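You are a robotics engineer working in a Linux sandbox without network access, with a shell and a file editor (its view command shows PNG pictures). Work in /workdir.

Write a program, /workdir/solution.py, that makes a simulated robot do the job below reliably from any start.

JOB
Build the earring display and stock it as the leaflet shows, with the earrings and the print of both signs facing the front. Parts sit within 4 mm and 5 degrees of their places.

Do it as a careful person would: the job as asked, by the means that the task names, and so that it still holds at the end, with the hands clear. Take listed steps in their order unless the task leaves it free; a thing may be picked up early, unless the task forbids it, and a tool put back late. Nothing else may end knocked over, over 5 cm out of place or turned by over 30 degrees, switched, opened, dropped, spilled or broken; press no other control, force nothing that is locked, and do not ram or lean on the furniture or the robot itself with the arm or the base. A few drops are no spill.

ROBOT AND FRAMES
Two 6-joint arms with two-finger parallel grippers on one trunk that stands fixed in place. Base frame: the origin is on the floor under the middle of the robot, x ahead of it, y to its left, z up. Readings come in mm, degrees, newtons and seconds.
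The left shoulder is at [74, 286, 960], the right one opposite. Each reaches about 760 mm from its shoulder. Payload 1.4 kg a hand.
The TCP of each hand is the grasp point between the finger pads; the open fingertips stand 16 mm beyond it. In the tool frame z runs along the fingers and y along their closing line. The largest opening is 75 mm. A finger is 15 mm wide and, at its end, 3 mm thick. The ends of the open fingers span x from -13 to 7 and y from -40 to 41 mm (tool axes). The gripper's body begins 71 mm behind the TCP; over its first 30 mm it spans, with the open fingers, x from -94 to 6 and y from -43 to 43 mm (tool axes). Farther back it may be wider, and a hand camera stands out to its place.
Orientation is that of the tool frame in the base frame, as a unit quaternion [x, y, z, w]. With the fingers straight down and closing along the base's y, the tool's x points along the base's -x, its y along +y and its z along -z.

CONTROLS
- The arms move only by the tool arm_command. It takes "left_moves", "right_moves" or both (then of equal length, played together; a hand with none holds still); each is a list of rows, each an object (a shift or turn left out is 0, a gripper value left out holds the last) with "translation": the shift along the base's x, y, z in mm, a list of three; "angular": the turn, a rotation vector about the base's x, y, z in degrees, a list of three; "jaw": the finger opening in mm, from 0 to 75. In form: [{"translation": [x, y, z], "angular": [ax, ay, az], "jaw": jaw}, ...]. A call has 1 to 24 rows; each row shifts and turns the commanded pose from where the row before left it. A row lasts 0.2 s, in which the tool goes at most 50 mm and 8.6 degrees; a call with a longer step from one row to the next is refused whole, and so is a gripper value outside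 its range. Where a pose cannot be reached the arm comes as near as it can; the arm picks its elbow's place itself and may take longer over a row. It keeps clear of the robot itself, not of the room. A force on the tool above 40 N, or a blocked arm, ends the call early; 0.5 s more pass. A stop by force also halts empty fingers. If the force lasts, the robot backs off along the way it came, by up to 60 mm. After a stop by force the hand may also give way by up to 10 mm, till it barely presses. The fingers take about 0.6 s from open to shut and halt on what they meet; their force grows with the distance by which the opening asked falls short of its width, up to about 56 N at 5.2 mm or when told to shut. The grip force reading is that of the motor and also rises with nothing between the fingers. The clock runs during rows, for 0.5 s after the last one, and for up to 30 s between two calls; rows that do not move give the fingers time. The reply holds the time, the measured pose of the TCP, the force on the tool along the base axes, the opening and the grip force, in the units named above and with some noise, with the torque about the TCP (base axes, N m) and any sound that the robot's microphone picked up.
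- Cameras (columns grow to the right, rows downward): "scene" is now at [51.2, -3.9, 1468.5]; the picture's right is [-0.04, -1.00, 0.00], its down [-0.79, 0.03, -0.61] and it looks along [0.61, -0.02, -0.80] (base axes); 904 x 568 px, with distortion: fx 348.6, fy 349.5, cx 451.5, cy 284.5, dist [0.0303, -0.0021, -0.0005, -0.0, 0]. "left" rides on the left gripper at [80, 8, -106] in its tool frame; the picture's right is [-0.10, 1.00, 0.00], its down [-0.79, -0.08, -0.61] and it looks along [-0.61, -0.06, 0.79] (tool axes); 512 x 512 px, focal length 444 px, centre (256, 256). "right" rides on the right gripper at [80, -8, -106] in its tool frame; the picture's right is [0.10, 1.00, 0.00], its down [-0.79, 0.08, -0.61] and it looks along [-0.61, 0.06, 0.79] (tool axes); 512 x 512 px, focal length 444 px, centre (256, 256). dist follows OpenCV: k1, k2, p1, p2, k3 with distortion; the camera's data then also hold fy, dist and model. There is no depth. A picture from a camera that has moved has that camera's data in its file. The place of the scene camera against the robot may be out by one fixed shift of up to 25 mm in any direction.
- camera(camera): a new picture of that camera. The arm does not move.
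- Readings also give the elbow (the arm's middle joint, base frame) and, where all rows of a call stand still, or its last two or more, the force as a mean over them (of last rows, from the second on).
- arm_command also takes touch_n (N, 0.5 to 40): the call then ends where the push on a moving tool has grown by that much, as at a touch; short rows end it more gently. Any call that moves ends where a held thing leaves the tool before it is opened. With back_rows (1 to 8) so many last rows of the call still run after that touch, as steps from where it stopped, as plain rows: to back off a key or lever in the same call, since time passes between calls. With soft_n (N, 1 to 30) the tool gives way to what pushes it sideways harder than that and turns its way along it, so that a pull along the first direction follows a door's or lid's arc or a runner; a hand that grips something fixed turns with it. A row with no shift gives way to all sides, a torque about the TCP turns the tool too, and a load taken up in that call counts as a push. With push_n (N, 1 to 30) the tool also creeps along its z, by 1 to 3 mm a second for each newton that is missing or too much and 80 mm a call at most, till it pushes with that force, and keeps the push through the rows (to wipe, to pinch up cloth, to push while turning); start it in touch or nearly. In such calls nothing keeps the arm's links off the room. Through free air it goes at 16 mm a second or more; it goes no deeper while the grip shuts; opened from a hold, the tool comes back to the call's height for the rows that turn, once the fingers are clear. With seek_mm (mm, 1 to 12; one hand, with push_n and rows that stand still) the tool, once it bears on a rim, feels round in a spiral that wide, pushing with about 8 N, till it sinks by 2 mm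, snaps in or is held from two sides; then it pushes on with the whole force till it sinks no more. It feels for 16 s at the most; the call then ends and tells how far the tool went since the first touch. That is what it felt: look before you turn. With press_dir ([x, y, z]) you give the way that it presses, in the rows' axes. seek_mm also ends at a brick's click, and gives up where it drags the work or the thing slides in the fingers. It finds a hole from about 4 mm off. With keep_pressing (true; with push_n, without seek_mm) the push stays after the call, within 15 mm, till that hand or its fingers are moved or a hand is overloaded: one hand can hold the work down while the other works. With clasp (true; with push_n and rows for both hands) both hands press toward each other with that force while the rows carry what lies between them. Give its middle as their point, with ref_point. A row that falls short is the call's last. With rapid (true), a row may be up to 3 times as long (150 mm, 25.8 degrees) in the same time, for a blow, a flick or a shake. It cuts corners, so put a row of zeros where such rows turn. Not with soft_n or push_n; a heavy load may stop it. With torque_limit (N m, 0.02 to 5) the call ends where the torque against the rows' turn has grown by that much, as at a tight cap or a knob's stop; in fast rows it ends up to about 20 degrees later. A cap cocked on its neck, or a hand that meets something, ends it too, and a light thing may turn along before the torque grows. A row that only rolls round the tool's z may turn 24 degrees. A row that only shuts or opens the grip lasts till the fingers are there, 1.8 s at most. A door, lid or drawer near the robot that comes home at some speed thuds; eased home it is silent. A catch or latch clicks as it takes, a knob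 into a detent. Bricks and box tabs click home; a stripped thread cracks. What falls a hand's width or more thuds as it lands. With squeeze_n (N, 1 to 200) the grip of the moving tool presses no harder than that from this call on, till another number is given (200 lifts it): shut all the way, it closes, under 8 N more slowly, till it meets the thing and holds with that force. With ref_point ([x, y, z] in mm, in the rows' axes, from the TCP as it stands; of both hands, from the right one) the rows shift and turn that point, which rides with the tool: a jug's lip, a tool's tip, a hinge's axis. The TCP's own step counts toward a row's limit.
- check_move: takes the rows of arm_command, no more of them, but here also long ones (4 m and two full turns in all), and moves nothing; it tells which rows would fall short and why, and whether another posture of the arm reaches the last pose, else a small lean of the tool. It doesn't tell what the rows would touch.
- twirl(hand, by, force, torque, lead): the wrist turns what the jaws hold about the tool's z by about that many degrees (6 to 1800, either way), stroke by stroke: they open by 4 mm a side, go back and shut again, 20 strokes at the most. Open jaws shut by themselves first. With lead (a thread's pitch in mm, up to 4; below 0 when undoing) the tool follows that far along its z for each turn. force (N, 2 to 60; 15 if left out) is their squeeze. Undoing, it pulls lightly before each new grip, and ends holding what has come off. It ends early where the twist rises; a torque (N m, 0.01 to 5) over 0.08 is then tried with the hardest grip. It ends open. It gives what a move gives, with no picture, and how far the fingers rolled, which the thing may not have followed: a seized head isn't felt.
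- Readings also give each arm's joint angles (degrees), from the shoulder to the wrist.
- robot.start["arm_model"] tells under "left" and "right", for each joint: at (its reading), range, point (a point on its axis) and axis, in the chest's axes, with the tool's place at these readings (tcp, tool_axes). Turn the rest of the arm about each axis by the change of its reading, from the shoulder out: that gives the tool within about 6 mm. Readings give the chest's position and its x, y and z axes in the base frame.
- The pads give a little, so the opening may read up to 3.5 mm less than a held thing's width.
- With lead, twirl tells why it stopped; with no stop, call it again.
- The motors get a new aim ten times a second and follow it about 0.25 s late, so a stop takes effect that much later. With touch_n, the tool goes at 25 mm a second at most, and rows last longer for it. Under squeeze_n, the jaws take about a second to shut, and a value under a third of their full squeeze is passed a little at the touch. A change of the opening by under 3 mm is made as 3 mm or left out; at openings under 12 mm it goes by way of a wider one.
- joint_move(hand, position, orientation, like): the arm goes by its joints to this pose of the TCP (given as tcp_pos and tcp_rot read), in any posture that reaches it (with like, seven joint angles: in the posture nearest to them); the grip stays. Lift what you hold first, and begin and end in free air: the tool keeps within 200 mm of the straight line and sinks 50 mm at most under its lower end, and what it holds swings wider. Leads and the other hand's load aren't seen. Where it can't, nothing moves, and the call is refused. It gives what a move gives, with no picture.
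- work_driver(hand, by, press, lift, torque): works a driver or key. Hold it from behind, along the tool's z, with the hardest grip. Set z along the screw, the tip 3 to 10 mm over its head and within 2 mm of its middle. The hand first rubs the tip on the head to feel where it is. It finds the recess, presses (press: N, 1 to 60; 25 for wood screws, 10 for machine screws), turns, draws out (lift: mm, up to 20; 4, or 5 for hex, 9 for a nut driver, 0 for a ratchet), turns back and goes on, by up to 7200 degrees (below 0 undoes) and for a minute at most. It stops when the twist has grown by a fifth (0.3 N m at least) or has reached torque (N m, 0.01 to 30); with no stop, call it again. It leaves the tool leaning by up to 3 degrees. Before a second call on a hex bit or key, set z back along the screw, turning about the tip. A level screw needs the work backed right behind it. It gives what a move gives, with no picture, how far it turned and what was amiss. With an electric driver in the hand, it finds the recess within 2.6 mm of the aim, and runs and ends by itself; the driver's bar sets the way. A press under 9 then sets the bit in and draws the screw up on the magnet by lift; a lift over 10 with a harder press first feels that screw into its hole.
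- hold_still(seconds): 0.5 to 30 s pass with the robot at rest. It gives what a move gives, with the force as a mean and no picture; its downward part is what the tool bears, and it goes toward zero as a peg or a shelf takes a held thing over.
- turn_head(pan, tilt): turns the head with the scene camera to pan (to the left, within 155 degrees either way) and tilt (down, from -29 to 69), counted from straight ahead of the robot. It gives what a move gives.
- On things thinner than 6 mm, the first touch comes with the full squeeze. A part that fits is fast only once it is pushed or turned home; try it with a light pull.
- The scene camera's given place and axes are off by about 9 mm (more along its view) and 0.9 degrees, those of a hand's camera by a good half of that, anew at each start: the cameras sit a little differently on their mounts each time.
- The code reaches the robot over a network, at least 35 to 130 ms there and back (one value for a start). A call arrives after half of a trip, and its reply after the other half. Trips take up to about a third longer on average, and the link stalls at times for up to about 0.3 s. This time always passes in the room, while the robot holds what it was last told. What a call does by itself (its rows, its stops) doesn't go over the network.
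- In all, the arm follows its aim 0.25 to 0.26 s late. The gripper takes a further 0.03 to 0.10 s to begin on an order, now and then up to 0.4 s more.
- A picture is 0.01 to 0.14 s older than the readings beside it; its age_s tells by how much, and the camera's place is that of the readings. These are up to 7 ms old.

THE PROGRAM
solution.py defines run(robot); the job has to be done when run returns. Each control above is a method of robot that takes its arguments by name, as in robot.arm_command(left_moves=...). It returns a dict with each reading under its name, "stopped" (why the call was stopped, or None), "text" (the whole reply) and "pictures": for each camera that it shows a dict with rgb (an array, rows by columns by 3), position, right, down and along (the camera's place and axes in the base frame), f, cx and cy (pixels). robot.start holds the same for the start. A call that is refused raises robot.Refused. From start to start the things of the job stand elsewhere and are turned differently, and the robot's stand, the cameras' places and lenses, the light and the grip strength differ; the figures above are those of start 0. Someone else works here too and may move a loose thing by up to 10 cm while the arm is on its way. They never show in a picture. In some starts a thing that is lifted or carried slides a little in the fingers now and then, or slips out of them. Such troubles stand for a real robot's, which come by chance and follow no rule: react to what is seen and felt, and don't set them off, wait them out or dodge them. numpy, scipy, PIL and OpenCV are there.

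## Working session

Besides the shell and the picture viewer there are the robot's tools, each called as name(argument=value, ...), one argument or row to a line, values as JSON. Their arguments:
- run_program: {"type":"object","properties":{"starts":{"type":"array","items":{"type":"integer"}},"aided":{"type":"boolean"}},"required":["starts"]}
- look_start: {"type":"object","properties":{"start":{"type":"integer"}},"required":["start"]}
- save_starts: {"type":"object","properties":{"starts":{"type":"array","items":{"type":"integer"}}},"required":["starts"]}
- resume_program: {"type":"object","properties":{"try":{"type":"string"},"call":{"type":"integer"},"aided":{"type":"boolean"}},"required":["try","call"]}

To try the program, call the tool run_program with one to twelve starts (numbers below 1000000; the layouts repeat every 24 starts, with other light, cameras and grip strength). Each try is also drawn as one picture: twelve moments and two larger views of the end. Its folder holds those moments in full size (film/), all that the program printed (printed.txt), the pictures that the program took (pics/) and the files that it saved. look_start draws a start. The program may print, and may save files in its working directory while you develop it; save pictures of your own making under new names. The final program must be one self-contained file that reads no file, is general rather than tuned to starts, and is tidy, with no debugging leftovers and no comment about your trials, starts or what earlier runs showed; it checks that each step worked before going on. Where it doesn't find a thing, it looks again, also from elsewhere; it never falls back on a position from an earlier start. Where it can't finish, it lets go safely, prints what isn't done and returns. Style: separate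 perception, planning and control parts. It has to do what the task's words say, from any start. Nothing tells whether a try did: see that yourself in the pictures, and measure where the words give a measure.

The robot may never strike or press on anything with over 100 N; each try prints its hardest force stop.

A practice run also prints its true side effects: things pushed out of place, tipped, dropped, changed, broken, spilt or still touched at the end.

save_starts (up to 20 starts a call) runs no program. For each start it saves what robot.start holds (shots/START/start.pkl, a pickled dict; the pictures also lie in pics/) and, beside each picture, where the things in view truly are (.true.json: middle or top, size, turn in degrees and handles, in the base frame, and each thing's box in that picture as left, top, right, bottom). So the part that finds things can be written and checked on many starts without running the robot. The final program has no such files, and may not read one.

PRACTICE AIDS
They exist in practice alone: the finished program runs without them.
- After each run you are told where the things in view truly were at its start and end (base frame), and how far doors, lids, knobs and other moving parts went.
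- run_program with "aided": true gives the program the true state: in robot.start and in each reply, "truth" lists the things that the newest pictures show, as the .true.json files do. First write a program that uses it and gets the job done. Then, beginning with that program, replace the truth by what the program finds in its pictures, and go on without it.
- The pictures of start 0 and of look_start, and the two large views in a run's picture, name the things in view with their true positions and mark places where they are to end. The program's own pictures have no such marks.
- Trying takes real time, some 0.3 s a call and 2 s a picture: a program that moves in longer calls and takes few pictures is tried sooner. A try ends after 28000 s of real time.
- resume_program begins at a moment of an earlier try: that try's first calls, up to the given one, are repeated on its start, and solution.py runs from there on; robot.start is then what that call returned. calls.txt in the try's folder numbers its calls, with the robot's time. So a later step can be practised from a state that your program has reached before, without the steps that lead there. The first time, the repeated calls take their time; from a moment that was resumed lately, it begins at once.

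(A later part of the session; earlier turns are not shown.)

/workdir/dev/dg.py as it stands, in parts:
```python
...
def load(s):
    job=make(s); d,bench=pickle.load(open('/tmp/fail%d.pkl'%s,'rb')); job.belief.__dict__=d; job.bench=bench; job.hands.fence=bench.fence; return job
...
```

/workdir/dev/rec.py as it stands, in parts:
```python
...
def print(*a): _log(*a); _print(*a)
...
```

View /tmp/s34.png

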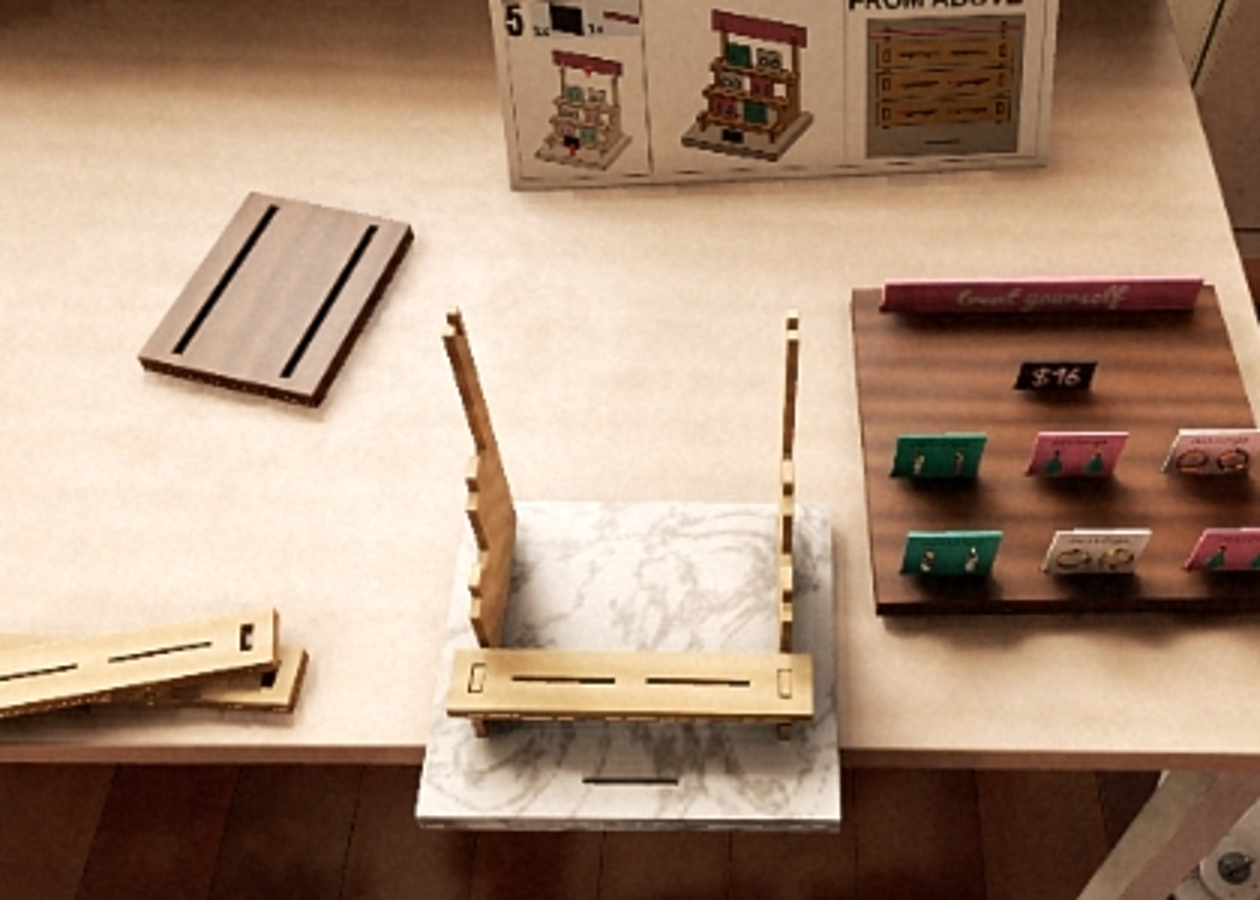

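```bash
cd /workdir/runs; grep -n "LEANS\|STAND\|Trying" 038_start35/say.txt | cut -c1-230; grep -n -B22 -m2 "Trying again: stopped" 038_start35/say.txt | cut -c1-150; cat ../dev/src/g_control.py
```

```text
181:681 LEANS [5.7, 5.6, 5.7, 5.9, 5.8, -6.2] ['/6', '/6', '/6', '/6', '/6', '/6']
182:681 STAND card 2 right 1.71 [0.,-3.6,65.4] [0.,0.3,-0.9]
214:725 STAND card 1 left 2.04 [-2.1,-3.8,66.] [0.1,0.3,-0.9]
252:Trying again: stopped in row 3 (left hand): the held thing left the tool; the commanded pose is now the measured one.
253:785 LEANS [6.4, 5.5, 6.2, 6.1, 6.0, -6.2] ['/6', '/6', '/6', '/6', '/6', '/6']
254:785 STAND card 2 right 1.68 [0.,-3.6,65.4] [0.,0.3,-0.9]
301:843 STAND card 1 left 2.07 [-2.1,-3.8,66.] [0.1,0.3,-0.9]
375:931 STAND card 3 right 1.65 [0.,-2.2,65.8] [0.,0.2,-1.]
404:969 STAND card 4 right 1.49 [0.,0.,66.] [0.,0.,-1.]
433:1005 STAND card 5 right 1.72 [0.,0.,66.] [0.,0.,-1.]
465:1046 STAND card 6 left 1.82 [0.,-2.9,65.6] [0.,0.3,-1.]
544:1142 LEANS [6.4, 6.3, 6.3, 6.7, 3.4, 6.2] ['/6', '/6', '/6', '/6', '/2', '/6']
545:1142 STAND card 2 right 1.75 [0.,-3.6,65.4] [0.,0.3,-0.9]
613:1224 STAND card 1 left 2.27 [-2.1,-3.8,66.] [0.1,0.3,-0.9]
671:1292 STAND card 3 right 1.74 [0.,-2.9,65.6] [0.,0.3,-1.]
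726:1358 STAND card 6 left 1.81 [0.,-2.9,65.6] [0.,0.3,-1.]
758:Trying again: stopped in row 3 (left hand): the held thing left the tool; the commanded pose is now the measured one.
759:1412 LEANS [6.5, 6.5, -6.2, 6.4, 6.3, 6.0] ['/6', '/6', '/6', '/6', '/6', '/6']
760:1412 STAND card 2 right 1.76 [0.,-3.6,65.4] [0.,0.3,-0.9]
792:1455 STAND card 1 left 2.19 [-2.1,-3.8,66.] [0.1,0.3,-0.9]
820:1496 STAND card 6 left 1.73 [0.,-2.2,65.8] [0.,0.2,-1.]
887:1573 STAND card 5 left 1.74 [0.,-0.7,66.] [0.,0.1,-1.]
939:1634 STAND card 4 right 1.67 [0.,0.,66.] [0.,0.,-1.]
963:1671 STAND card 3 right 1.68 [0.,-2.2,65.8] [0.,0.2,-1.]
984:1702 LEANS [6.0, 0.5, 1.4, 2.2, 5.8, 0.0] ['/6', '/0', '/1', '/2', '/6', '/0']
985:1702 STAND card 1 left 2.03 [-2.1,-3.8,66.] [0.1,0.3,-0.9]
1016:1747 STAND card 5 right 1.80 [0.,-0.7,66.] [0.,0.1,-1.]
1065:1813 LEANS [1.8, 5.6, 5.7, -0.3, 1.4, 5.9] ['/1', '/6', '/6', '/0', '/1', '/6']
1066:1813 STAND card 2 right 1.71 [0.,-3.6,65.4] [0.,0.3,-0.9]
1094:1850 STAND card 6 left 1.81 [0.,-2.9,65.6] [0.,0.3,-1.]
1125:1896 STAND card 3 right 1.85 [0.,-3.6,65.4] [0.,0.3,-0.9]
1153:1937 LEANS [-0.1, 1.3, 1.5, -0.0, 1.1, 1.2] ['/0', '/1', '/2', '/0', '/1', '/1']
230-752       lean card 1 -3.35 T[452,11,897]/-92/4
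231-752       pushed 0.96
232-754       lean card 1 None T[452,11,897]/-92/4
233-754       pushed 1.61
234-756       lean card 1 None T[452,11,897]/-92/5
235-756       pushed 1.97
236-758       lean card 1 -4.42 T[453,11,897]/-92/5
237-758       pushed 2.35
238-760       lean card 1 None T[453,11,897]/-92/5
239-760       pushed 2.04
240-762       lean card 1 -2.47 T[453,11,898]/-92/4
241-762       pushed 1.73
242-764       lean card 1 -2.66 T[453,11,898]/-93/4
243-764       pushed 0.50
244-766       lean card 1 None T[454,10,898]/-93/3
245-766       pushed 0.53
246-768       lean card 1 None T[456,10,899]/-94/3
247-768       pushed 0.03
248-770       lean card 1 None T[456,10,899]/-95/3
249-770       pushed -4.08
250-772       lean card 1 -1.73 T[456,10,899]/-95/3
251-772       pushed -3.46
252:Trying again: stopped in row 3 (left hand): the held thing left the tool; the commanded pose is now the measured one.
--
736-1383       lean card 6 -0.09 T[409,12,855]/-92/0
737-1383       pushed -1.72
738-1385       lean card 6 -2.50 T[410,12,855]/-92/3
739-1385       pushed 0.79
740-1387       lean card 6 None T[411,12,855]/-92/4
741-1387       pushed 0.91
742-1389       lean card 6 None T[411,12,855]/-92/5
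743-1389       pushed 1.33
744-1391       lean card 6 None T[411,12,855]/-92/5
745-1391       pushed 1.08
746-1393       lean card 6 None T[411,13,855]/-92/4
747-1393       pushed 0.48
748-1395       lean card 6 -3.62 T[411,13,855]/-92/4
749-1395       pushed 1.52
750-1397       lean card 6 -3.79 T[411,12,855]/-92/4
751-1397       pushed 1.53
752-1399       lean card 6 -3.54 T[411,12,856]/-92/4
753-1399       pushed 1.30
754-1401       lean card 6 None T[411,12,856]/-93/4
755-1401       pushed 0.82
756-1403       lean card 6 None T[410,12,856]/-93/3
757-1403       pushed -0.18
758:Trying again: stopped in row 3 (left hand): the held thing left the tool; the commanded pose is now the measured one.
# ======================================================================================
# Control: the arms
# ======================================================================================

JOINT_STIFFNESS = np.array([80, 80, 80, 20, 10, 10.]) * 1000 * RAD
FRICTION_LEAD = np.array([.3, .75, .55, .45, .3, .35])
WEIGHT_LEAD = np.array([0, -.25, .1, .05, 0, 0])


def friction_scale(hand, q):
    """The shoulder's friction grows with the weight that it bears."""
    return np.array([1, .33 + 1.55 * max(sag(hand, q)[1], .1), 1, 1, 1, 1])


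class Arm:
    """One soft arm.  Each joint trails its aim by a dead band, which is learnt and led."""

    def __init__(self, rig, hand):
        self.rig, self.hand, self.belief = rig, hand, rig.belief
        self.command, self.sure = rig.tool_reading[hand], True
        self.lead = {way: WEIGHT_LEAD + way * FRICTION_LEAD for way in (1, -1)}
        self.way, self.turning_point = np.zeros(6), self.belief.read[hand]
        self.jaw = WIDE_OPEN

    @property
    def joints(self):
        return self.belief.true_joints(self.hand)

    @property
    def frame(self):
        """The tool's pose by the joint model alone; goals for the tool are given in these terms."""
        return tool_pose(self.hand, self.joints)

    @property
    def opening(self):
        return self.belief.opening[self.hand]

    def posture_for(self, tool):
        return joints_for(self.hand, tool @ inverse(self.belief.local[self.hand]))

    def aims(self, postures, lead):
        """Motor aims that bring the joints through these true postures."""
        middle, half = (self.lead[1] + self.lead[-1]) / 2, (self.lead[1] - self.lead[-1]) / 2
        aims = []
        for wanted in self.belief.as_read(self.hand, np.array(postures)):
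            turned = np.abs(wanted - self.turning_point) > .08
            self.way = np.where(turned, np.sign(wanted - self.turning_point), self.way)
            self.turning_point = np.where(turned, wanted - .07 * self.way, self.turning_point)
            aims.append(wanted + (middle + self.way * lead * (half + BACKLASH)) * friction_scale(self.hand, wanted))
        return np.array(aims)

    def send(self, aims):
        rows = []
        for aim in aims:
            aim = within_limits(self.hand, aim, JOINT_LOW - (1, 1, 4, 1, 1, 1), JOINT_HIGH + 1)
            target = tool_pose(self.hand, aim)
            way = target[:3, 3] - self.command[:3, 3]
            angle = Rotation.from_matrix(target[:3, :3] @ self.command[:3, :3].T).as_rotvec(degrees=True)
            parts = int(max(length(way) / 49, length(angle) / 8.5)) + 1
            rows += [{'translation': (way / parts).tolist(), 'angular': (angle / parts).tolist()}] * parts
            self.command = target
        self.rig.run(self.hand, rows)

    def move(self, postures, free=True):
        before = self.belief.read[self.hand]
        self.send(self.aims(postures, 1))
        if free and self.sure:
            self.learn_lead(before)
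        elif free:
            q = self.belief.read[self.hand]
            lead = np.where(self.way > 0, self.lead[1], self.lead[-1]) * friction_scale(self.hand, q)
            self.command, self.sure = tool_pose(self.hand, q + lead), True

    def bear(self, tools, loads, point):
        """Moves through tool poses in touch with something, exerting loads (force, torque) at a point of the tool."""
        postures = self.posture_for(np.array(tools))
        points = carry(np.array(tools) @ inverse(self.belief.world(self.hand)), point[None])[:, 0]
        torques = [leverage(self.hand, q, at)[:, :len(load)] @ load for q, at, load in zip(postures, points, loads)]
        aims, pull = self.aims(postures, 1), torques / JOINT_STIFFNESS
        for _ in range(5):
            pull[room_to_body(self.hand, aims + pull, self.opening) < 8] *= .8
        self.send(aims + pull)
        self.belief.strain(self.hand, points[-1])

    def learn_lead(self, before):
        q = self.belief.read[self.hand]
        trail = (joints_for(self.hand, self.command) - q) / friction_scale(self.hand, q)
        for way in (1, -1):
            surprise = np.clip(trail - self.lead[way], -.8, .8)
            telling = (self.way == way) & ((way * (q - before) > .15) | (way * surprise > 0))
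            self.lead[way] = self.lead[way] + .6 * surprise * telling
            self.lead[-way] = self.lead[-way] + .25 * surprise * telling * (way * (q - before) > .15)
        middle = (self.lead[1] + self.lead[-1]) / 2
        half = np.clip((self.lead[1] - self.lead[-1]) / 2, .1, 2 * FRICTION_LEAD)
        self.lead = {1: middle + half, -1: middle - half}

    def follow(self, path, pace=38.):
        """Goes through the postures of a route, easing into each."""
        postures, q = [], self.joints
        for goal in path:
            places = tool_pose(self.hand, np.linspace(q, goal, 9))
            steps = [gap(a, b) for a, b in zip(places, places[1:])]
            count = int(8 * max(max(length(s[:3]) / pace, length(s[3:]) / (pace / 5.4)) for s in steps)) + 1
            share = np.r_[.4, np.ones(count - 1), .45, .15].cumsum()
            postures += [q + (goal - q) * s for s in share / share[-1]]
            q = goal
        self.move(postures)

    def glide(self, tool, pace=6., **how):
        """Moves the tool in a straight line."""
        here = self.belief.world(self.hand)
        change = gap(here, tool)
        steps = int(max(length(change[:3]) / pace, length(change[3:]) / (pace / 3))) + 1
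        self.move(self.posture_for(between(here, tool, steps)), **how)

    def settle(self, tool, point, allowed, tries=6):
        """Closes in on a tool pose until the error at a point is within what is allowed, in that point's axes."""
        for attempt in range(tries + 1):
            now = self.belief.world(self.hand)
            held = inverse(tool) @ point
            error = gap(now @ held, point) / allowed
            if np.abs(error).max() < 1 or attempt == tries:
                return np.abs(error).max()
            J = transfer(self.belief.local[self.hand] @ held) @ jacobian(self.hand, self.joints) / np.c_[allowed]
            wanted = error - np.clip(error, -.3, .3) * (np.abs(error) < .6)
            step = np.linalg.solve(J.T @ J + np.eye(6) * .6, J.T @ wanted)
            self.turning_point = self.belief.read[self.hand]
            self.move([self.joints + step])

    def creep(self, way):
        """Moves the fingertips slowly sideways by the roll joint alone: it has the shortest lever and jerks least."""
        lever = leverage(self.hand, self.joints, carry(self.frame, TIP * Z))[5, :3] @ way * RAD
        shares = np.linspace(0, 1, int(length(way) / .6) + 3)[1:]
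        self.send(joints_for(self.hand, self.command) + np.outer(shares, np.eye(6)[5]) * (way @ way) / lever)
        self.turning_point = self.belief.read[self.hand]

    def relax(self):
        """Takes the motors' pull off whatever the hand touches."""
        self.send(self.aims([self.joints], 0))
        self.way, self.turning_point = np.zeros(6), self.belief.read[self.hand]

    def set_jaw(self, jaw, squeeze=200):
        self.jaw = jaw
        self.rig.run(self.hand, [{'jaw': float(min(jaw, WIDE_OPEN))}], squeeze_n=squeeze)

    def start_over(self, sure):
        """A stop sets the command to the reading.  After rows that fell short, that is only a first guess."""
        self.command, self.sure = self.rig.tool_reading[self.hand], sure
        self.way, self.turning_point = np.zeros(6), self.belief.read[self.hand]


class Rig:
    """The link to the robot: sends rows, takes in readings and pictures."""

    def __init__(self, robot):
        self.robot, self.belief = robot, Belief()
        self.tool_reading = {}
        self.take(robot.start)
        self.arms = {hand: Arm(self, hand) for hand in HANDS}

    def take(self, reply):
        for hand in HANDS:
            angles, sign = reply[f'{hand}_joint angles'], SIGN[hand]
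            q = (np.delete(angles, 2) - (0, 0, 0, 0, 90, 0)) * (-sign, 1, 1, 1, sign, -sign)
            T = pose(reply[f'{hand}_tcp_pos'], Rotation.from_quat(reply[f'{hand}_tcp_rot']).as_matrix())
            # The tool's place is read more finely than the joints.
            q = q + np.linalg.pinv(jacobian(hand, q)[:3], 1e-2) @ gap(tool_pose(hand, q), T)[:3]
            self.belief.set_joints(hand, q)
            self.belief.opening[hand] = reply[f'{hand}_opening']
            self.tool_reading[hand] = T

    def run(self, hand, rows, **options):
        for first in range(0, len(rows), 24):
            try:
                reply = self.robot.arm_command(**{f'{hand}_moves': rows[first:first + 24]}, **options)
            except self.robot.Refused as refusal:
                self.arms[hand].start_over(sure=False)
                raise Setback(f'a move was refused ({refusal})') from refusal
            self.take(reply)
            if reply['stopped'] or 'out of reach' in reply['text']:
                self.arms[hand].start_over(sure=bool(reply['stopped']))
                why = reply['stopped'] or 'a pose is out of reach'
                raise (Blocked if 'blocked' in why else Slipped if 'left the tool' in why else Setback)(why)

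    def park_both(self):
        """Takes the arms from where they start, high over the table, out of the scene camera's view."""
        for hand in HANDS:
            self.arms[hand].follow([PARKED[hand]])

    def wait(self, seconds):
        self.take(self.robot.hold_still(seconds=seconds))

    def scene(self, pan, tilt):
        self.robot.turn_head(pan=pan, tilt=tilt)
        return self.robot.camera(camera='scene')['pictures']['scene']

    def view(self, hand):
        return View(self.belief, hand, self.robot.camera(camera=hand)['pictures'][hand]['rgb'])
```

```bash
cd /workdir/dev; cat > t2.py <<'E'
import pickle,sys,numpy as np,re
run=sys.argv[1]; a,b=int(sys.argv[2]),int(sys.argv[3]); h=sys.argv[4]
log=pickle.load(open('../runs/%s/log.pkl'%run,'rb')); say={}
for l in open('../runs/%s/say.txt'%run):
    m=re.match(r'(\d+) +(.*)',l)
    if m: say.setdefault(int(m.group(1)),[]).append(m.group(2)[:60])
for n,name,kw,r in log:
    if a<=n<=b:
        if name=='camera': print('    ',say.get(n,'')); continue
        rows=kw.get(h+'_moves',[]); 
        print(n,name[:3],len(rows),[x.get('jaw') for x in rows if 'jaw' in x],np.round(np.sum([x.get('translation',[0,0,0]) for x in rows],0),1),np.round(np.sum([x.get('angular',[0,0,0]) for x in rows],0),1),'open',r[h+'_opening'],r[h+'_gripper_force'],'pos',np.round(r[h+'_tcp_pos'],1),np.round(r[h+'_joint angles'][-3:],1),say.get(n,''))
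E
python3 t2.py 038_start35 735 775 left
```

```text
735 arm 1 [] [ 0.  -0.4 -4.2] [ 0.3  0.6 -0.5] open 27.0 0.1 pos [449.   22.7 928.7] [ 56.1  94.3 -50.6] 
     ['lean card 1 6.04 T[447,11,897]/-91/6']
737 arm 11 [] [-5.6 -0.4 -1.6] [-2.1  1.2  7.2] open 27.0 0.0 pos [443.8  22.3 927.3] [ 56.   94.3 -43.4] 
     ['lean card 1 6.03 T[447,11,897]/-91/6']
739 arm 2 [] [-0.5 -0.1 -0.1] [-0.2  0.1  0.7] open 27.0 0.1 pos [443.2  22.  927.1] [ 56.   94.3 -42.7] 
     ['lean card 1 6.04 T[447,11,897]/-91/6']
741 arm 1 [9.078181289931017] [0 0 0] [0 0 0] open 7.9 0.0 pos [442.   22.1 927.4] [ 56.4  94.3 -42.4] 
     ['lean card 1 6.50 T[446,11,897]/-91/6', 'pushed -7.74']
743 arm 7 [] [3.6 0.4 1. ] [ 1.4 -0.7 -4.6] open 7.9 0.0 pos [445.6  22.4 928.6] [ 56.3  94.3 -46.7] 
     ['lean card 1 5.30 T[447,11,897]/-91/5', 'pushed -4.59']
745 arm 7 [] [3.6 0.1 1.1] [ 1.4 -0.7 -4.6] open 7.9 0.1 pos [449.7  22.7 928.6] [ 56.   94.1 -51.6] 
     ['lean card 1 -0.73 T[450,11,897]/-91/1', 'pushed -0.84']
747 arm 5 [] [ 1.9 -0.1  0.6] [ 0.7 -0.4 -2.4] open 7.9 0.1 pos [451.5  22.5 927.8] [ 55.5  94.2 -54.3] 
     ['lean card 1 -2.51 T[451,11,897]/-91/3', 'pushed 1.10']
749 arm 3 [] [ 1.  -0.1  0.3] [ 0.4 -0.2 -1.3] open 7.9 0.1 pos [451.   22.4 927.8] [ 55.8  94.3 -55.2] 
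     ['lean card 1 -2.56 T[451,11,897]/-91/3', 'pushed 0.89']
751 arm 3 [] [ 1.  -0.1  0.3] [ 0.4 -0.2 -1.3] open 8.1 0.5 pos [452.7  22.9 928.5] [ 55.8  94.3 -56.9] 
     ['lean card 1 -3.35 T[452,11,897]/-92/4', 'pushed 0.96']
753 arm 3 [] [ 1.  -0.1  0.3] [ 0.4 -0.2 -1.3] open 8.2 1.5 pos [454.1  23.9 928.3] [ 55.8  94.3 -58.1] 
     ['lean card 1 None T[452,11,897]/-92/4', 'pushed 1.61']
755 arm 3 [] [ 1.  -0.2  0.3] [ 0.4 -0.2 -1.3] open 8.4 1.7 pos [454.   22.8 928.6] [ 55.9  94.2 -59.3] 
     ['lean card 1 None T[452,11,897]/-92/5', 'pushed 1.97']
757 arm 3 [] [ 1.  -0.2  0.3] [ 0.4 -0.2 -1.3] open 8.5 2.8 pos [454.7  22.7 929.2] [ 55.8  94.1 -60.8] 
     ['lean card 1 -4.42 T[453,11,897]/-92/5', 'pushed 2.35']
759 arm 3 [] [ 1.  -0.2  0.3] [ 0.4 -0.2 -1.3] open 8.8 4.0 pos [454.7  22.3 929.2] [ 55.9  94.  -61.9] 
     ['lean card 1 None T[453,11,897]/-92/5', 'pushed 2.04']
761 arm 3 [] [ 1.  -0.2  0.3] [ 0.4 -0.2 -1.3] open 8.8 4.2 pos [455.2  22.5 929.1] [ 56.   93.9 -63.1] 
     ['lean card 1 -2.47 T[453,11,898]/-92/4', 'pushed 1.73']
763 arm 3 [] [ 1.  -0.3  0.3] [ 0.4 -0.2 -1.4] open 9.2 5.5 pos [455.2  22.2 929.4] [ 56.3  93.7 -64.5] 
     ['lean card 1 -2.66 T[453,11,898]/-93/4', 'pushed 0.50']
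765 arm 3 [] [ 1.  -0.3  0.3] [ 0.4 -0.2 -1.4] open 9.2 6.3 pos [455.6  21.2 929.8] [ 56.3  93.8 -65.9] 
     ['lean card 1 None T[454,10,898]/-93/3', 'pushed 0.53']
767 arm 3 [] [ 1.  -0.3  0.3] [ 0.4 -0.2 -1.4] open 9.2 5.8 pos [456.9  21.2 930.4] [ 56.3  93.8 -67.2] 
     ['lean card 1 None T[456,10,899]/-94/3', 'pushed 0.03']
769 arm 3 [] [ 1.  -0.4  0.4] [ 0.4 -0.2 -1.4] open 9.4 6.6 pos [457.2  20.9 930.8] [ 56.4  93.8 -68.4] 
     ['lean card 1 None T[456,10,899]/-95/3', 'pushed -4.08']
771 arm 3 [] [-1.   0.4 -0.4] [-0.4  0.2  1.4] open 9.4 6.8 pos [457.6  21.5 930.8] [ 56.5  93.8 -68.4] 
     ['lean card 1 -1.73 T[456,10,899]/-95/3', 'pushed -3.46']
773 arm 3 [] [-1.   0.3 -0.4] [-0.4  0.2  1.4] open 9.2 5.8 pos [456.8  22.  930.7] [ 56.4  93.8 -67.3] 
774 arm 9 [] [-19.1   3.7  53.1] [-0.6 -0.7  0. ] open 7.9 0.1 pos [437.8  25.6 972.8] [ 64.5  93.6 -66.5] 
775 arm 24 [] [-166.3  427.2   29.5] [-16.7   9.4 130. ] open 7.9 0.1 pos [ 274.   453.7 1014.5] [ 74.7  88.5 -10.8] 
```

```bash
cd /workdir/dev; cat > t3.py <<'E'
import pickle,sys,numpy as np,re,glob
for run in sorted(sum([glob.glob('../runs/%s*'%a) for a in sys.argv[1:]],[])):
    try: log={x[0]:x for x in pickle.load(open(run+'/log.pkl','rb'))}
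    except Exception: continue
    L=open(run+'/say.txt').read().split('\n'); marks=[i for i,l in enumerate(L) if re.match(r'\d+ (STAND|LEANS)',l)]
    if marks: print(run)
    for i,j in zip(marks,marks[1:]+[len(L)]):
        if 'LEANS' in L[i]: print('  ',L[i][:110]); continue
        w=L[i].split(); h=w[4]; out=[]; cur=[]
        for l in L[i+1:j]:
            m=re.match(r'(\d+) +(.*)',l)
            if not m: continue
            n=int(m.group(1))
            if 'pushed' in l: r=log[n][3] if h+'_opening' in log[n][3] else log[n-1][3]; cur.append((r[h+'_gripper_force'],r[h+'_opening']))
            if 'lean card' in l: last=l.split()[-2:]
            if 'open' in l: out.append('[n%d F%.1f o%.1f %s/%s]'%(len(cur),max(c[0] for c in cur),cur[0][1],last[0],last[1].split('/')[-1])); cur=[]
        if cur: out.append('[n%d F%.1f cut]'%(len(cur),max(c[0] for c in cur)))
        print('     ',w[3],h[0],w[-1],' '.join(out),'end',last[0],last[1].split('/')[-1])
E
python3 t3.py 035 036 037 038
```

```text
../runs/035_start36
   734 LEANS [5.9, 5.8, 6.1, 6.1, -0.2, 5.7] ['/6', '/6', '/6', '/6', '/0', '/6']Traceback (most recent call last):
  File "/workdir/dev/t3.py", line 14, in <module>
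    if 'pushed' in l: r=log[n][3] if h+'_opening' in log[n][3] else log[n-1][3]; cur.append((r[h+'_gripper_force'],r[h+'_opening']))
                                                                                             ~^^^^^^^^^^^^^^^^^^^^
KeyError: 'left_gripper_force'
```

```bash
cd /workdir/dev; sed -i "s/if h+'_opening' in log\[n\]\[3\]/if h+'_gripper_force' in log[n][3]/" t3.py; python3 t3.py 035 036 037 038
```

```text
../runs/035_start36
   734 LEANS [5.9, 5.8, 6.1, 6.1, -0.2, 5.7] ['/6', '/6', '/6', '/6', '/0', '/6']Traceback (most recent call last):
  File "/workdir/dev/t3.py", line 14, in <module>
    if 'pushed' in l: r=log[n][3] if h+'_gripper_force' in log[n][3] else log[n-1][3]; cur.append((r[h+'_gripper_force'],r[h+'_opening']))
                                                                                                   ~^^^^^^^^^^^^^^^^^^^^
KeyError: 'left_gripper_force'
```

```bash
cd /workdir/dev; python3 - <<'E'
s=open('t3.py').read()
s=s.replace("r=log[n][3] if h+'_gripper_force' in log[n][3] else log[n-1][3];","r=next(log[k][3] for k in range(n,0,-1) if h+'_gripper_force' in log[k][3]);")
open('t3.py','w').write(s)
E
python3 t3.py 035 036 037 038
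```

```text
../runs/035_start36
   734 LEANS [5.9, 5.8, 6.1, 6.1, -0.2, 5.7] ['/6', '/6', '/6', '/6', '/0', '/6']
      2 l [0.,0.3,-0.9] [n11 F0.1 o8.8 2.52/2] end 2.09 2
      1 l [0.,0.3,-0.9] [n11 F0.1 o7.3 0.37/0] end 1.74 1
      3 l [0.,0.1,-1.] [n10 F0.2 o8.4 2.34/3] [n10 F0.1 o7.7 2.26/2] [n9 F0.2 o6.6 0.19/0] end 0.19 0
      6 l [0.,0.1,-1.] [n12 F0.1 o8.0 1.60/1] end 1.56 1
      4 l [0.,0.,-1.] [n13 F0.2 o6.3 2.23/2] end 2.19 2
   971 LEANS [2.0, 2.2, -5.8, 2.2, 6.3, 2.0] ['/1', '/2', '/6', '/2', '/6', '/1']
      5 l [0.,0.,-1.] [n10 F0.2 o7.0 1.75/2] end 1.71 2
      3 l [0.,0.1,-1.] [n6 F0.2 o8.0 1.81/2] end 1.81 2
   1033 LEANS [0.0, 2.3, 2.1, 6.3, 1.9, 1.7] ['/0', '/2', '/2', '/6', '/2', '/1']
      4 l [0.,0.,-1.] [n12 F0.2 o6.6 1.86/1] [n11 F0.1 o7.3 2.60/2] end 2.17 2
   1099 LEANS [0.3, 6.4, 2.4, 2.0, 6.2, 1.8] ['/0', '/6', '/2', '/2', '/6', '/1']
      2 l [0.,0.3,-0.9] [n8 F0.2 o8.4 1.71/1] [n9 F0.1 o8.8 -0.40/3] end -2.76 6
      5 l [0.,0.3,-0.9] [n10 F0.2 o7.7 0.40/0] [n10 F0.1 o7.3 0.39/0] end 0.40 0
   1212 LEANS [0.6, -5.6, 2.5, 2.4, 0.5, 1.8] ['/0', '/6', '/2', '/2', '/0', '/1']
      2 l [0.,0.3,-0.9] [n7 F0.1 o7.3 None/0] end 1.67 0
   1253 LEANS [0.4, None, 2.4, 2.1, 6.3, 1.7] ['/0', '/0', '/2', '/2', '/6', '/1']
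      2 l [0.,0.3,-0.9]  end 0.53 0
      5 l [0.,0.2,-1.] [n11 F0.2 o8.8 3.11/4] [n10 F0.1 o7.7 1.05/2] end 1.63 2
   1332 LEANS [0.4, 0.4, 2.2, 2.3, 2.1, 1.3] ['/0', '/0', '/2', '/2', '/2', '/1']
../runs/035_start38
   748 LEANS [5.8, 5.6, 5.9, 6.1, 6.0, 5.9] ['/6', '/6', '/6', '/6', '/6', '/6']
      2 r [0.,0.3,-0.9] [n17 F0.3 o9.3 1.92/3] end 3.43 3
      1 l [0.1,0.3,-0.9] [n13 F0.6 o8.1 -1.37/2] end -2.22 3
      3 r [0.,0.3,-0.9] [n10 F0.2 o8.4 -0.17/0] end -0.34 0
      6 l [0.,0.3,-1.] [n10 F0.2 o8.4 0.26/0] end None 6
      4 r [0.,0.1,-1.] [n12 F0.2 o7.0 2.10/2] [n11 F0.1 o7.5 2.29/2] [n10 F0.1 o5.8 0.16/0] end 0.16 0
      5 l [0.,0.1,-1.] [n9 F0.2 o6.7 2.10/2] end 1.97 2
   1054 LEANS [6.1, 6.3, 6.3, 5.9, 2.0, -6.0] ['/6', '/6', '/6', '/6', '/2', '/6']
      1 l [0.1,0.3,-0.9] [n12 F0.1 o9.6 3.90/3] end 3.91 3
      2 r [0.,0.3,-0.9] [n12 F0.2 o9.6 3.69/3] [n9 F0.1 o7.5 1.06/0] end 0.67 0
      3 r [0.,0.3,-1.] [n11 F0.2 o8.7 3.32/3] [n9 F0.1 o7.5 0.07/0] [n6 F0.1 o7.0 0.03/0] end 0.03 0
      4 r [0.,0.1,-1.] [n10 F0.1 o8.1 0.55/0] end 0.66 0
      6 l [0.,0.3,-1.] [n6 F0.1 o7.2 0.10/0] end 0.19 0
   1303 LEANS [4.2, 1.7, 0.2, 0.6, 2.3, 0.4] ['/4', '/1', '/0', '/0', '/2', '/0']
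      1 l [0.1,0.3,-0.9] [n9 F0.1 o9.0 1.41/0] end 2.05 1
   1340 LEANS [-0.2, 1.7, 0.5, 0.6, 2.3, 0.3] ['/1', '/1', '/0', '/0', '/2', '/0']
../runs/036_start40
   868 LEANS [5.9, 5.9, 5.9, -0.0, 6.0, 5.7] ['/6', '/6', '/6', '/0', '/6', '/6']
      2 l [0.1,0.3,-0.9] [n11 F0.4 o9.2 2.18/2] [n10 F0.2 o8.5 1.46/0] [n13 F0.4 o8.8 2.14/0] end 2.14 0
      1 l [0.,0.3,-0.9] [n11 F0.1 o7.8 0.41/0] end 1.71 1
      3 l [0.,0.2,-1.] [n11 F1.0 o7.8 0.47/0] end 0.44 0
      6 l [0.,0.3,-0.9] [n12 F1.8 o8.5 0.27/0] [n9 F0.1 o9.9 3.31/2] end 3.23 2
      5 l [0.,0.1,-1.] [n11 F0.1 o7.8 3.57/3] end 3.78 3
   1142 LEANS [0.3, 0.4, -5.6, 0.0, 3.7, 2.7] ['/0', '/0', '/6', '/0', '/3', '/2']
      3 l [0.,0.2,-1.] [n8 F0.2 o6.8 0.33/0] end 0.72 1
   1175 LEANS [0.5, 0.3, 0.8, 0.1, 6.2, 6.1] ['/0', '/0', '/1', '/0', '/6', '/6']
      6 l [0.,0.3,-0.9] [n11 F0.2 o8.8 0.74/0] [n7 F5.0 o8.2 0.54/0] end 0.81 0
      5 l [0.,0.,-1.] [n11 F0.2 o5.1 0.17/0] end 0.16 0
   1275 LEANS [0.3, 0.7, 0.4, 0.2, 0.2, 0.2] ['/0', '/0', '/0', '/0', '/0', '/0']
../runs/036_start56
   714 LEANS [6.3, 5.9, 6.0, 5.8, 6.0, 6.1] ['/6', '/6', '/6', '/6', '/6', '/6']
      2 r [-0.1,0.3,-0.9] [n12 F0.1 o8.3 -0.60/1] end 1.65 1
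      1 l [0.,0.3,-0.9] [n11 F0.2 o7.8 1.97/1] end 1.95 1
      3 r [0.,0.3,-1.] [n10 F0.2 o8.5 1.38/1] end 0.85 1
      6 l [0.,0.2,-1.] [n10 F0.2 o7.8 1.46/1] end 1.55 1
      4 l [0.,0.1,-1.] [n11 F0.1 o5.8 0.21/0] end -1.93 2
      5 l [0.,0.,-1.] [n10 F0.2 o5.1 -0.05/0] [n11 F0.2 o6.7 1.47/1] end 1.02 1
   978 LEANS [6.0, 1.6, 5.8, 6.0, 1.6, 5.8] ['/6', '/2', '/6', '/6', '/1', '/6']
      1 l [0.,0.3,-0.9] [n11 F6.1 cut] end None 4
   1027 LEANS [6.6, -5.9, 6.3, 6.1, -6.0, 5.9] ['/6', '/6', '/6', '/6', '/6', '/6']
      1 l [0.,0.3,-0.9] [n11 F0.2 o9.0 2.06/1] end 2.14 2
      3 r [0.,0.3,-1.] [n10 F0.4 o6.7 -0.38/1] end 1.64 2
      6 l [0.,0.3,-0.9] [n11 F0.1 o8.1 -0.05/1] end 2.16 2
      4 l [0.,0.1,-1.] [n11 F0.2 o8.1 2.28/2] end 2.57 2
      2 r [-0.1,0.3,-0.9] [n7 F0.1 o7.4 0.29/0] [n10 F0.1 o10.3 1.48/0] [n11 F0.1 o8.7 1.80/1] end 1.80 1
      5 l [0.,0.1,-1.] [n7 F0.2 o6.2 0.58/0] end 1.80 1
   1296 LEANS [2.1, None, 2.4, 5.8, 1.7, 2.0] ['/1', '/1', '/2', '/6', '/1', '/2']
      2 r [-0.1,0.3,-0.9]  end 1.69 1
      4 l [0.,0.1,-1.] [n9 F0.1 o5.8 -0.05/0] end 0.07 0
   1349 LEANS [0.3, None, 6.6, -0.3, 0.2, 5.9] ['/0', '/0', '/6', '/0', '/0', '/6']
      2 r [-0.1,0.3,-0.9]  end -0.04 0
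      3 r [0.,0.3,-1.] [n13 F0.2 o7.4 1.90/2] end 1.73 2
      6 l [0.,0.3,-0.9] [n10 F0.1 o8.7 -0.23/1] end 1.95 2
   1444 LEANS [-0.3, 0.1, 5.7, -0.1, 0.0, 1.6] ['/0', '/0', '/6', '/0', '/0', '/2']
      3 r [0.,0.3,-1.] [n11 F0.1 o9.2 2.43/3] [n13 F0.1 o9.0 1.28/1] end 0.88 1
   1515 LEANS [-0.2, 0.3, 0.7, 0.6, 0.1, 1.0] ['/0', '/0', '/1', '/0', '/0', '/2']
../runs/038_start30
   694 LEANS [5.7, 5.8, 5.6, 5.4, 5.6, 5.6] ['/6', '/6', '/6', '/6', '/6', '/6']
      2 r [0.,0.3,-0.9] [n11 F0.2 o8.1 -0.53/1] end 1.73 1
      1 l [0.,0.3,-0.9] [n12 F0.1 o8.1 -0.03/0] end 1.55 1
      6 r [0.,0.1,-1.] [n11 F0.2 o6.5 0.23/0] end 0.49 0
      3 r [0.,0.3,-0.9] [n11 F0.2 o10.5 1.52/1] end 1.43 1
      5 r [0.,0.,-1.] [n12 F0.1 o6.8 2.27/2] end 2.37 2
      4 r [0.,0.1,-1.] [n11 F0.1 o7.8 -0.19/1] end 1.42 1
   936 LEANS [0.7, 6.3, 0.3, 1.6, 2.1, 2.1] ['/0', '/6', '/0', '/1', '/2', '/2']
      2 r [0.,0.3,-0.9] [n11 F0.2 o9.2 3.01/2] [n10 F0.1 o8.6 2.39/1] end 2.32 1
   1008 LEANS [0.3, 1.9, 0.5, 1.8, 2.4, 2.3] ['/0', '/1', '/0', '/1', '/2', '/2']
../runs/038_start35
   681 LEANS [5.7, 5.6, 5.7, 5.9, 5.8, -6.2] ['/6', '/6', '/6', '/6', '/6', '/6']
      2 r [0.,0.3,-0.9] [n12 F0.1 o7.9 0.16/0] end 1.92 1
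      1 l [0.1,0.3,-0.9] [n16 F6.8 cut] end -1.73 3
   785 LEANS [6.4, 5.5, 6.2, 6.1, 6.0, -6.2] ['/6', '/6', '/6', '/6', '/6', '/6']
      2 r [0.,0.3,-0.9] [n11 F0.1 o7.9 -0.54/0] [n6 F0.5 o8.1 1.40/0] end 2.06 1
      1 l [0.1,0.3,-0.9] [n8 F2.6 o8.2 -0.78/2] [n11 F0.1 o7.9 1.89/0] [n11 F0.3 o8.1 -0.24/3] end -0.24 3
      3 r [0.,0.2,-1.] [n11 F0.2 o7.6 1.93/2] end 1.97 2
      4 r [0.,0.,-1.] [n11 F0.2 o5.2 -0.97/1] end 1.54 1
      5 r [0.,0.,-1.] [n12 F0.1 o6.8 2.31/2] end 2.28 2
      6 l [0.,0.3,-1.] [n10 F0.2 o8.2 -1.43/3] [n8 F0.2 o9.2 4.38/3] [n14 F0.2 o8.4 4.03/2] end 4.03 2
   1142 LEANS [6.4, 6.3, 6.3, 6.7, 3.4, 6.2] ['/6', '/6', '/6', '/6', '/2', '/6']
      2 r [0.,0.3,-0.9] [n10 F0.1 o7.6 -2.23/4] [n7 F0.1 o7.3 None/3] [n10 F0.2 o8.8 1.61/1] end 1.61 1
      1 l [0.1,0.3,-0.9] [n11 F0.2 o9.4 2.19/1] [n13 F0.2 o9.0 -0.96/3] end -3.80 6
      3 r [0.,0.3,-1.] [n11 F0.1 o7.6 0.95/1] [n11 F0.2 o7.2 -0.16/0] end -0.15 0
      6 l [0.,0.3,-1.] [n13 F9.2 cut] end None 3
   1412 LEANS [6.5, 6.5, -6.2, 6.4, 6.3, 6.0] ['/6', '/6', '/6', '/6', '/6', '/6']
      2 r [0.,0.3,-0.9] [n12 F4.0 o7.0 1.41/0] end 1.40 0
      1 l [0.1,0.3,-0.9] [n10 F0.1 o8.4 2.40/1] end 3.22 1
      6 l [0.,0.2,-1.] [n10 F0.2 o8.8 -0.41/1] [n10 F0.2 o7.6 1.47/1] [n7 F0.1 o7.0 1.75/2] end 1.75 2
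      5 l [0.,0.1,-1.] [n11 F0.1 o6.3 2.10/2] [n10 F0.2 o7.5 1.18/2] end 1.26 2
      4 r [0.,0.,-1.] [n8 F0.2 o6.8 2.30/2] end 2.57 2
      3 r [0.,0.2,-1.] [n7 F0.2 o7.3 1.67/1] end 1.60 1
   1702 LEANS [6.0, 0.5, 1.4, 2.2, 5.8, 0.0] ['/6', '/0', '/1', '/2', '/6', '/0']
      1 l [0.1,0.3,-0.9] [n11 F0.1 o9.2 0.59/0] end 2.09 1
      5 r [0.,0.1,-1.] [n10 F0.1 o7.5 2.56/3] [n9 F0.1 o7.2 1.46/1] end 1.24 1
   1813 LEANS [1.8, 5.6, 5.7, -0.3, 1.4, 5.9] ['/1', '/6', '/6', '/0', '/1', '/6']
      2 r [0.,0.3,-0.9] [n10 F0.3 o8.5 0.16/1] end 2.06 1
      6 l [0.,0.3,-1.] [n11 F0.4 o8.2 1.25/0] end 1.33 0
      3 r [0.,0.3,-0.9] [n10 F0.1 o8.8 0.21/0] end 1.40 2
   1937 LEANS [-0.1, 1.3, 1.5, -0.0, 1.1, 1.2] ['/0', '/1', '/2', '/0', '/1', '/1']
```

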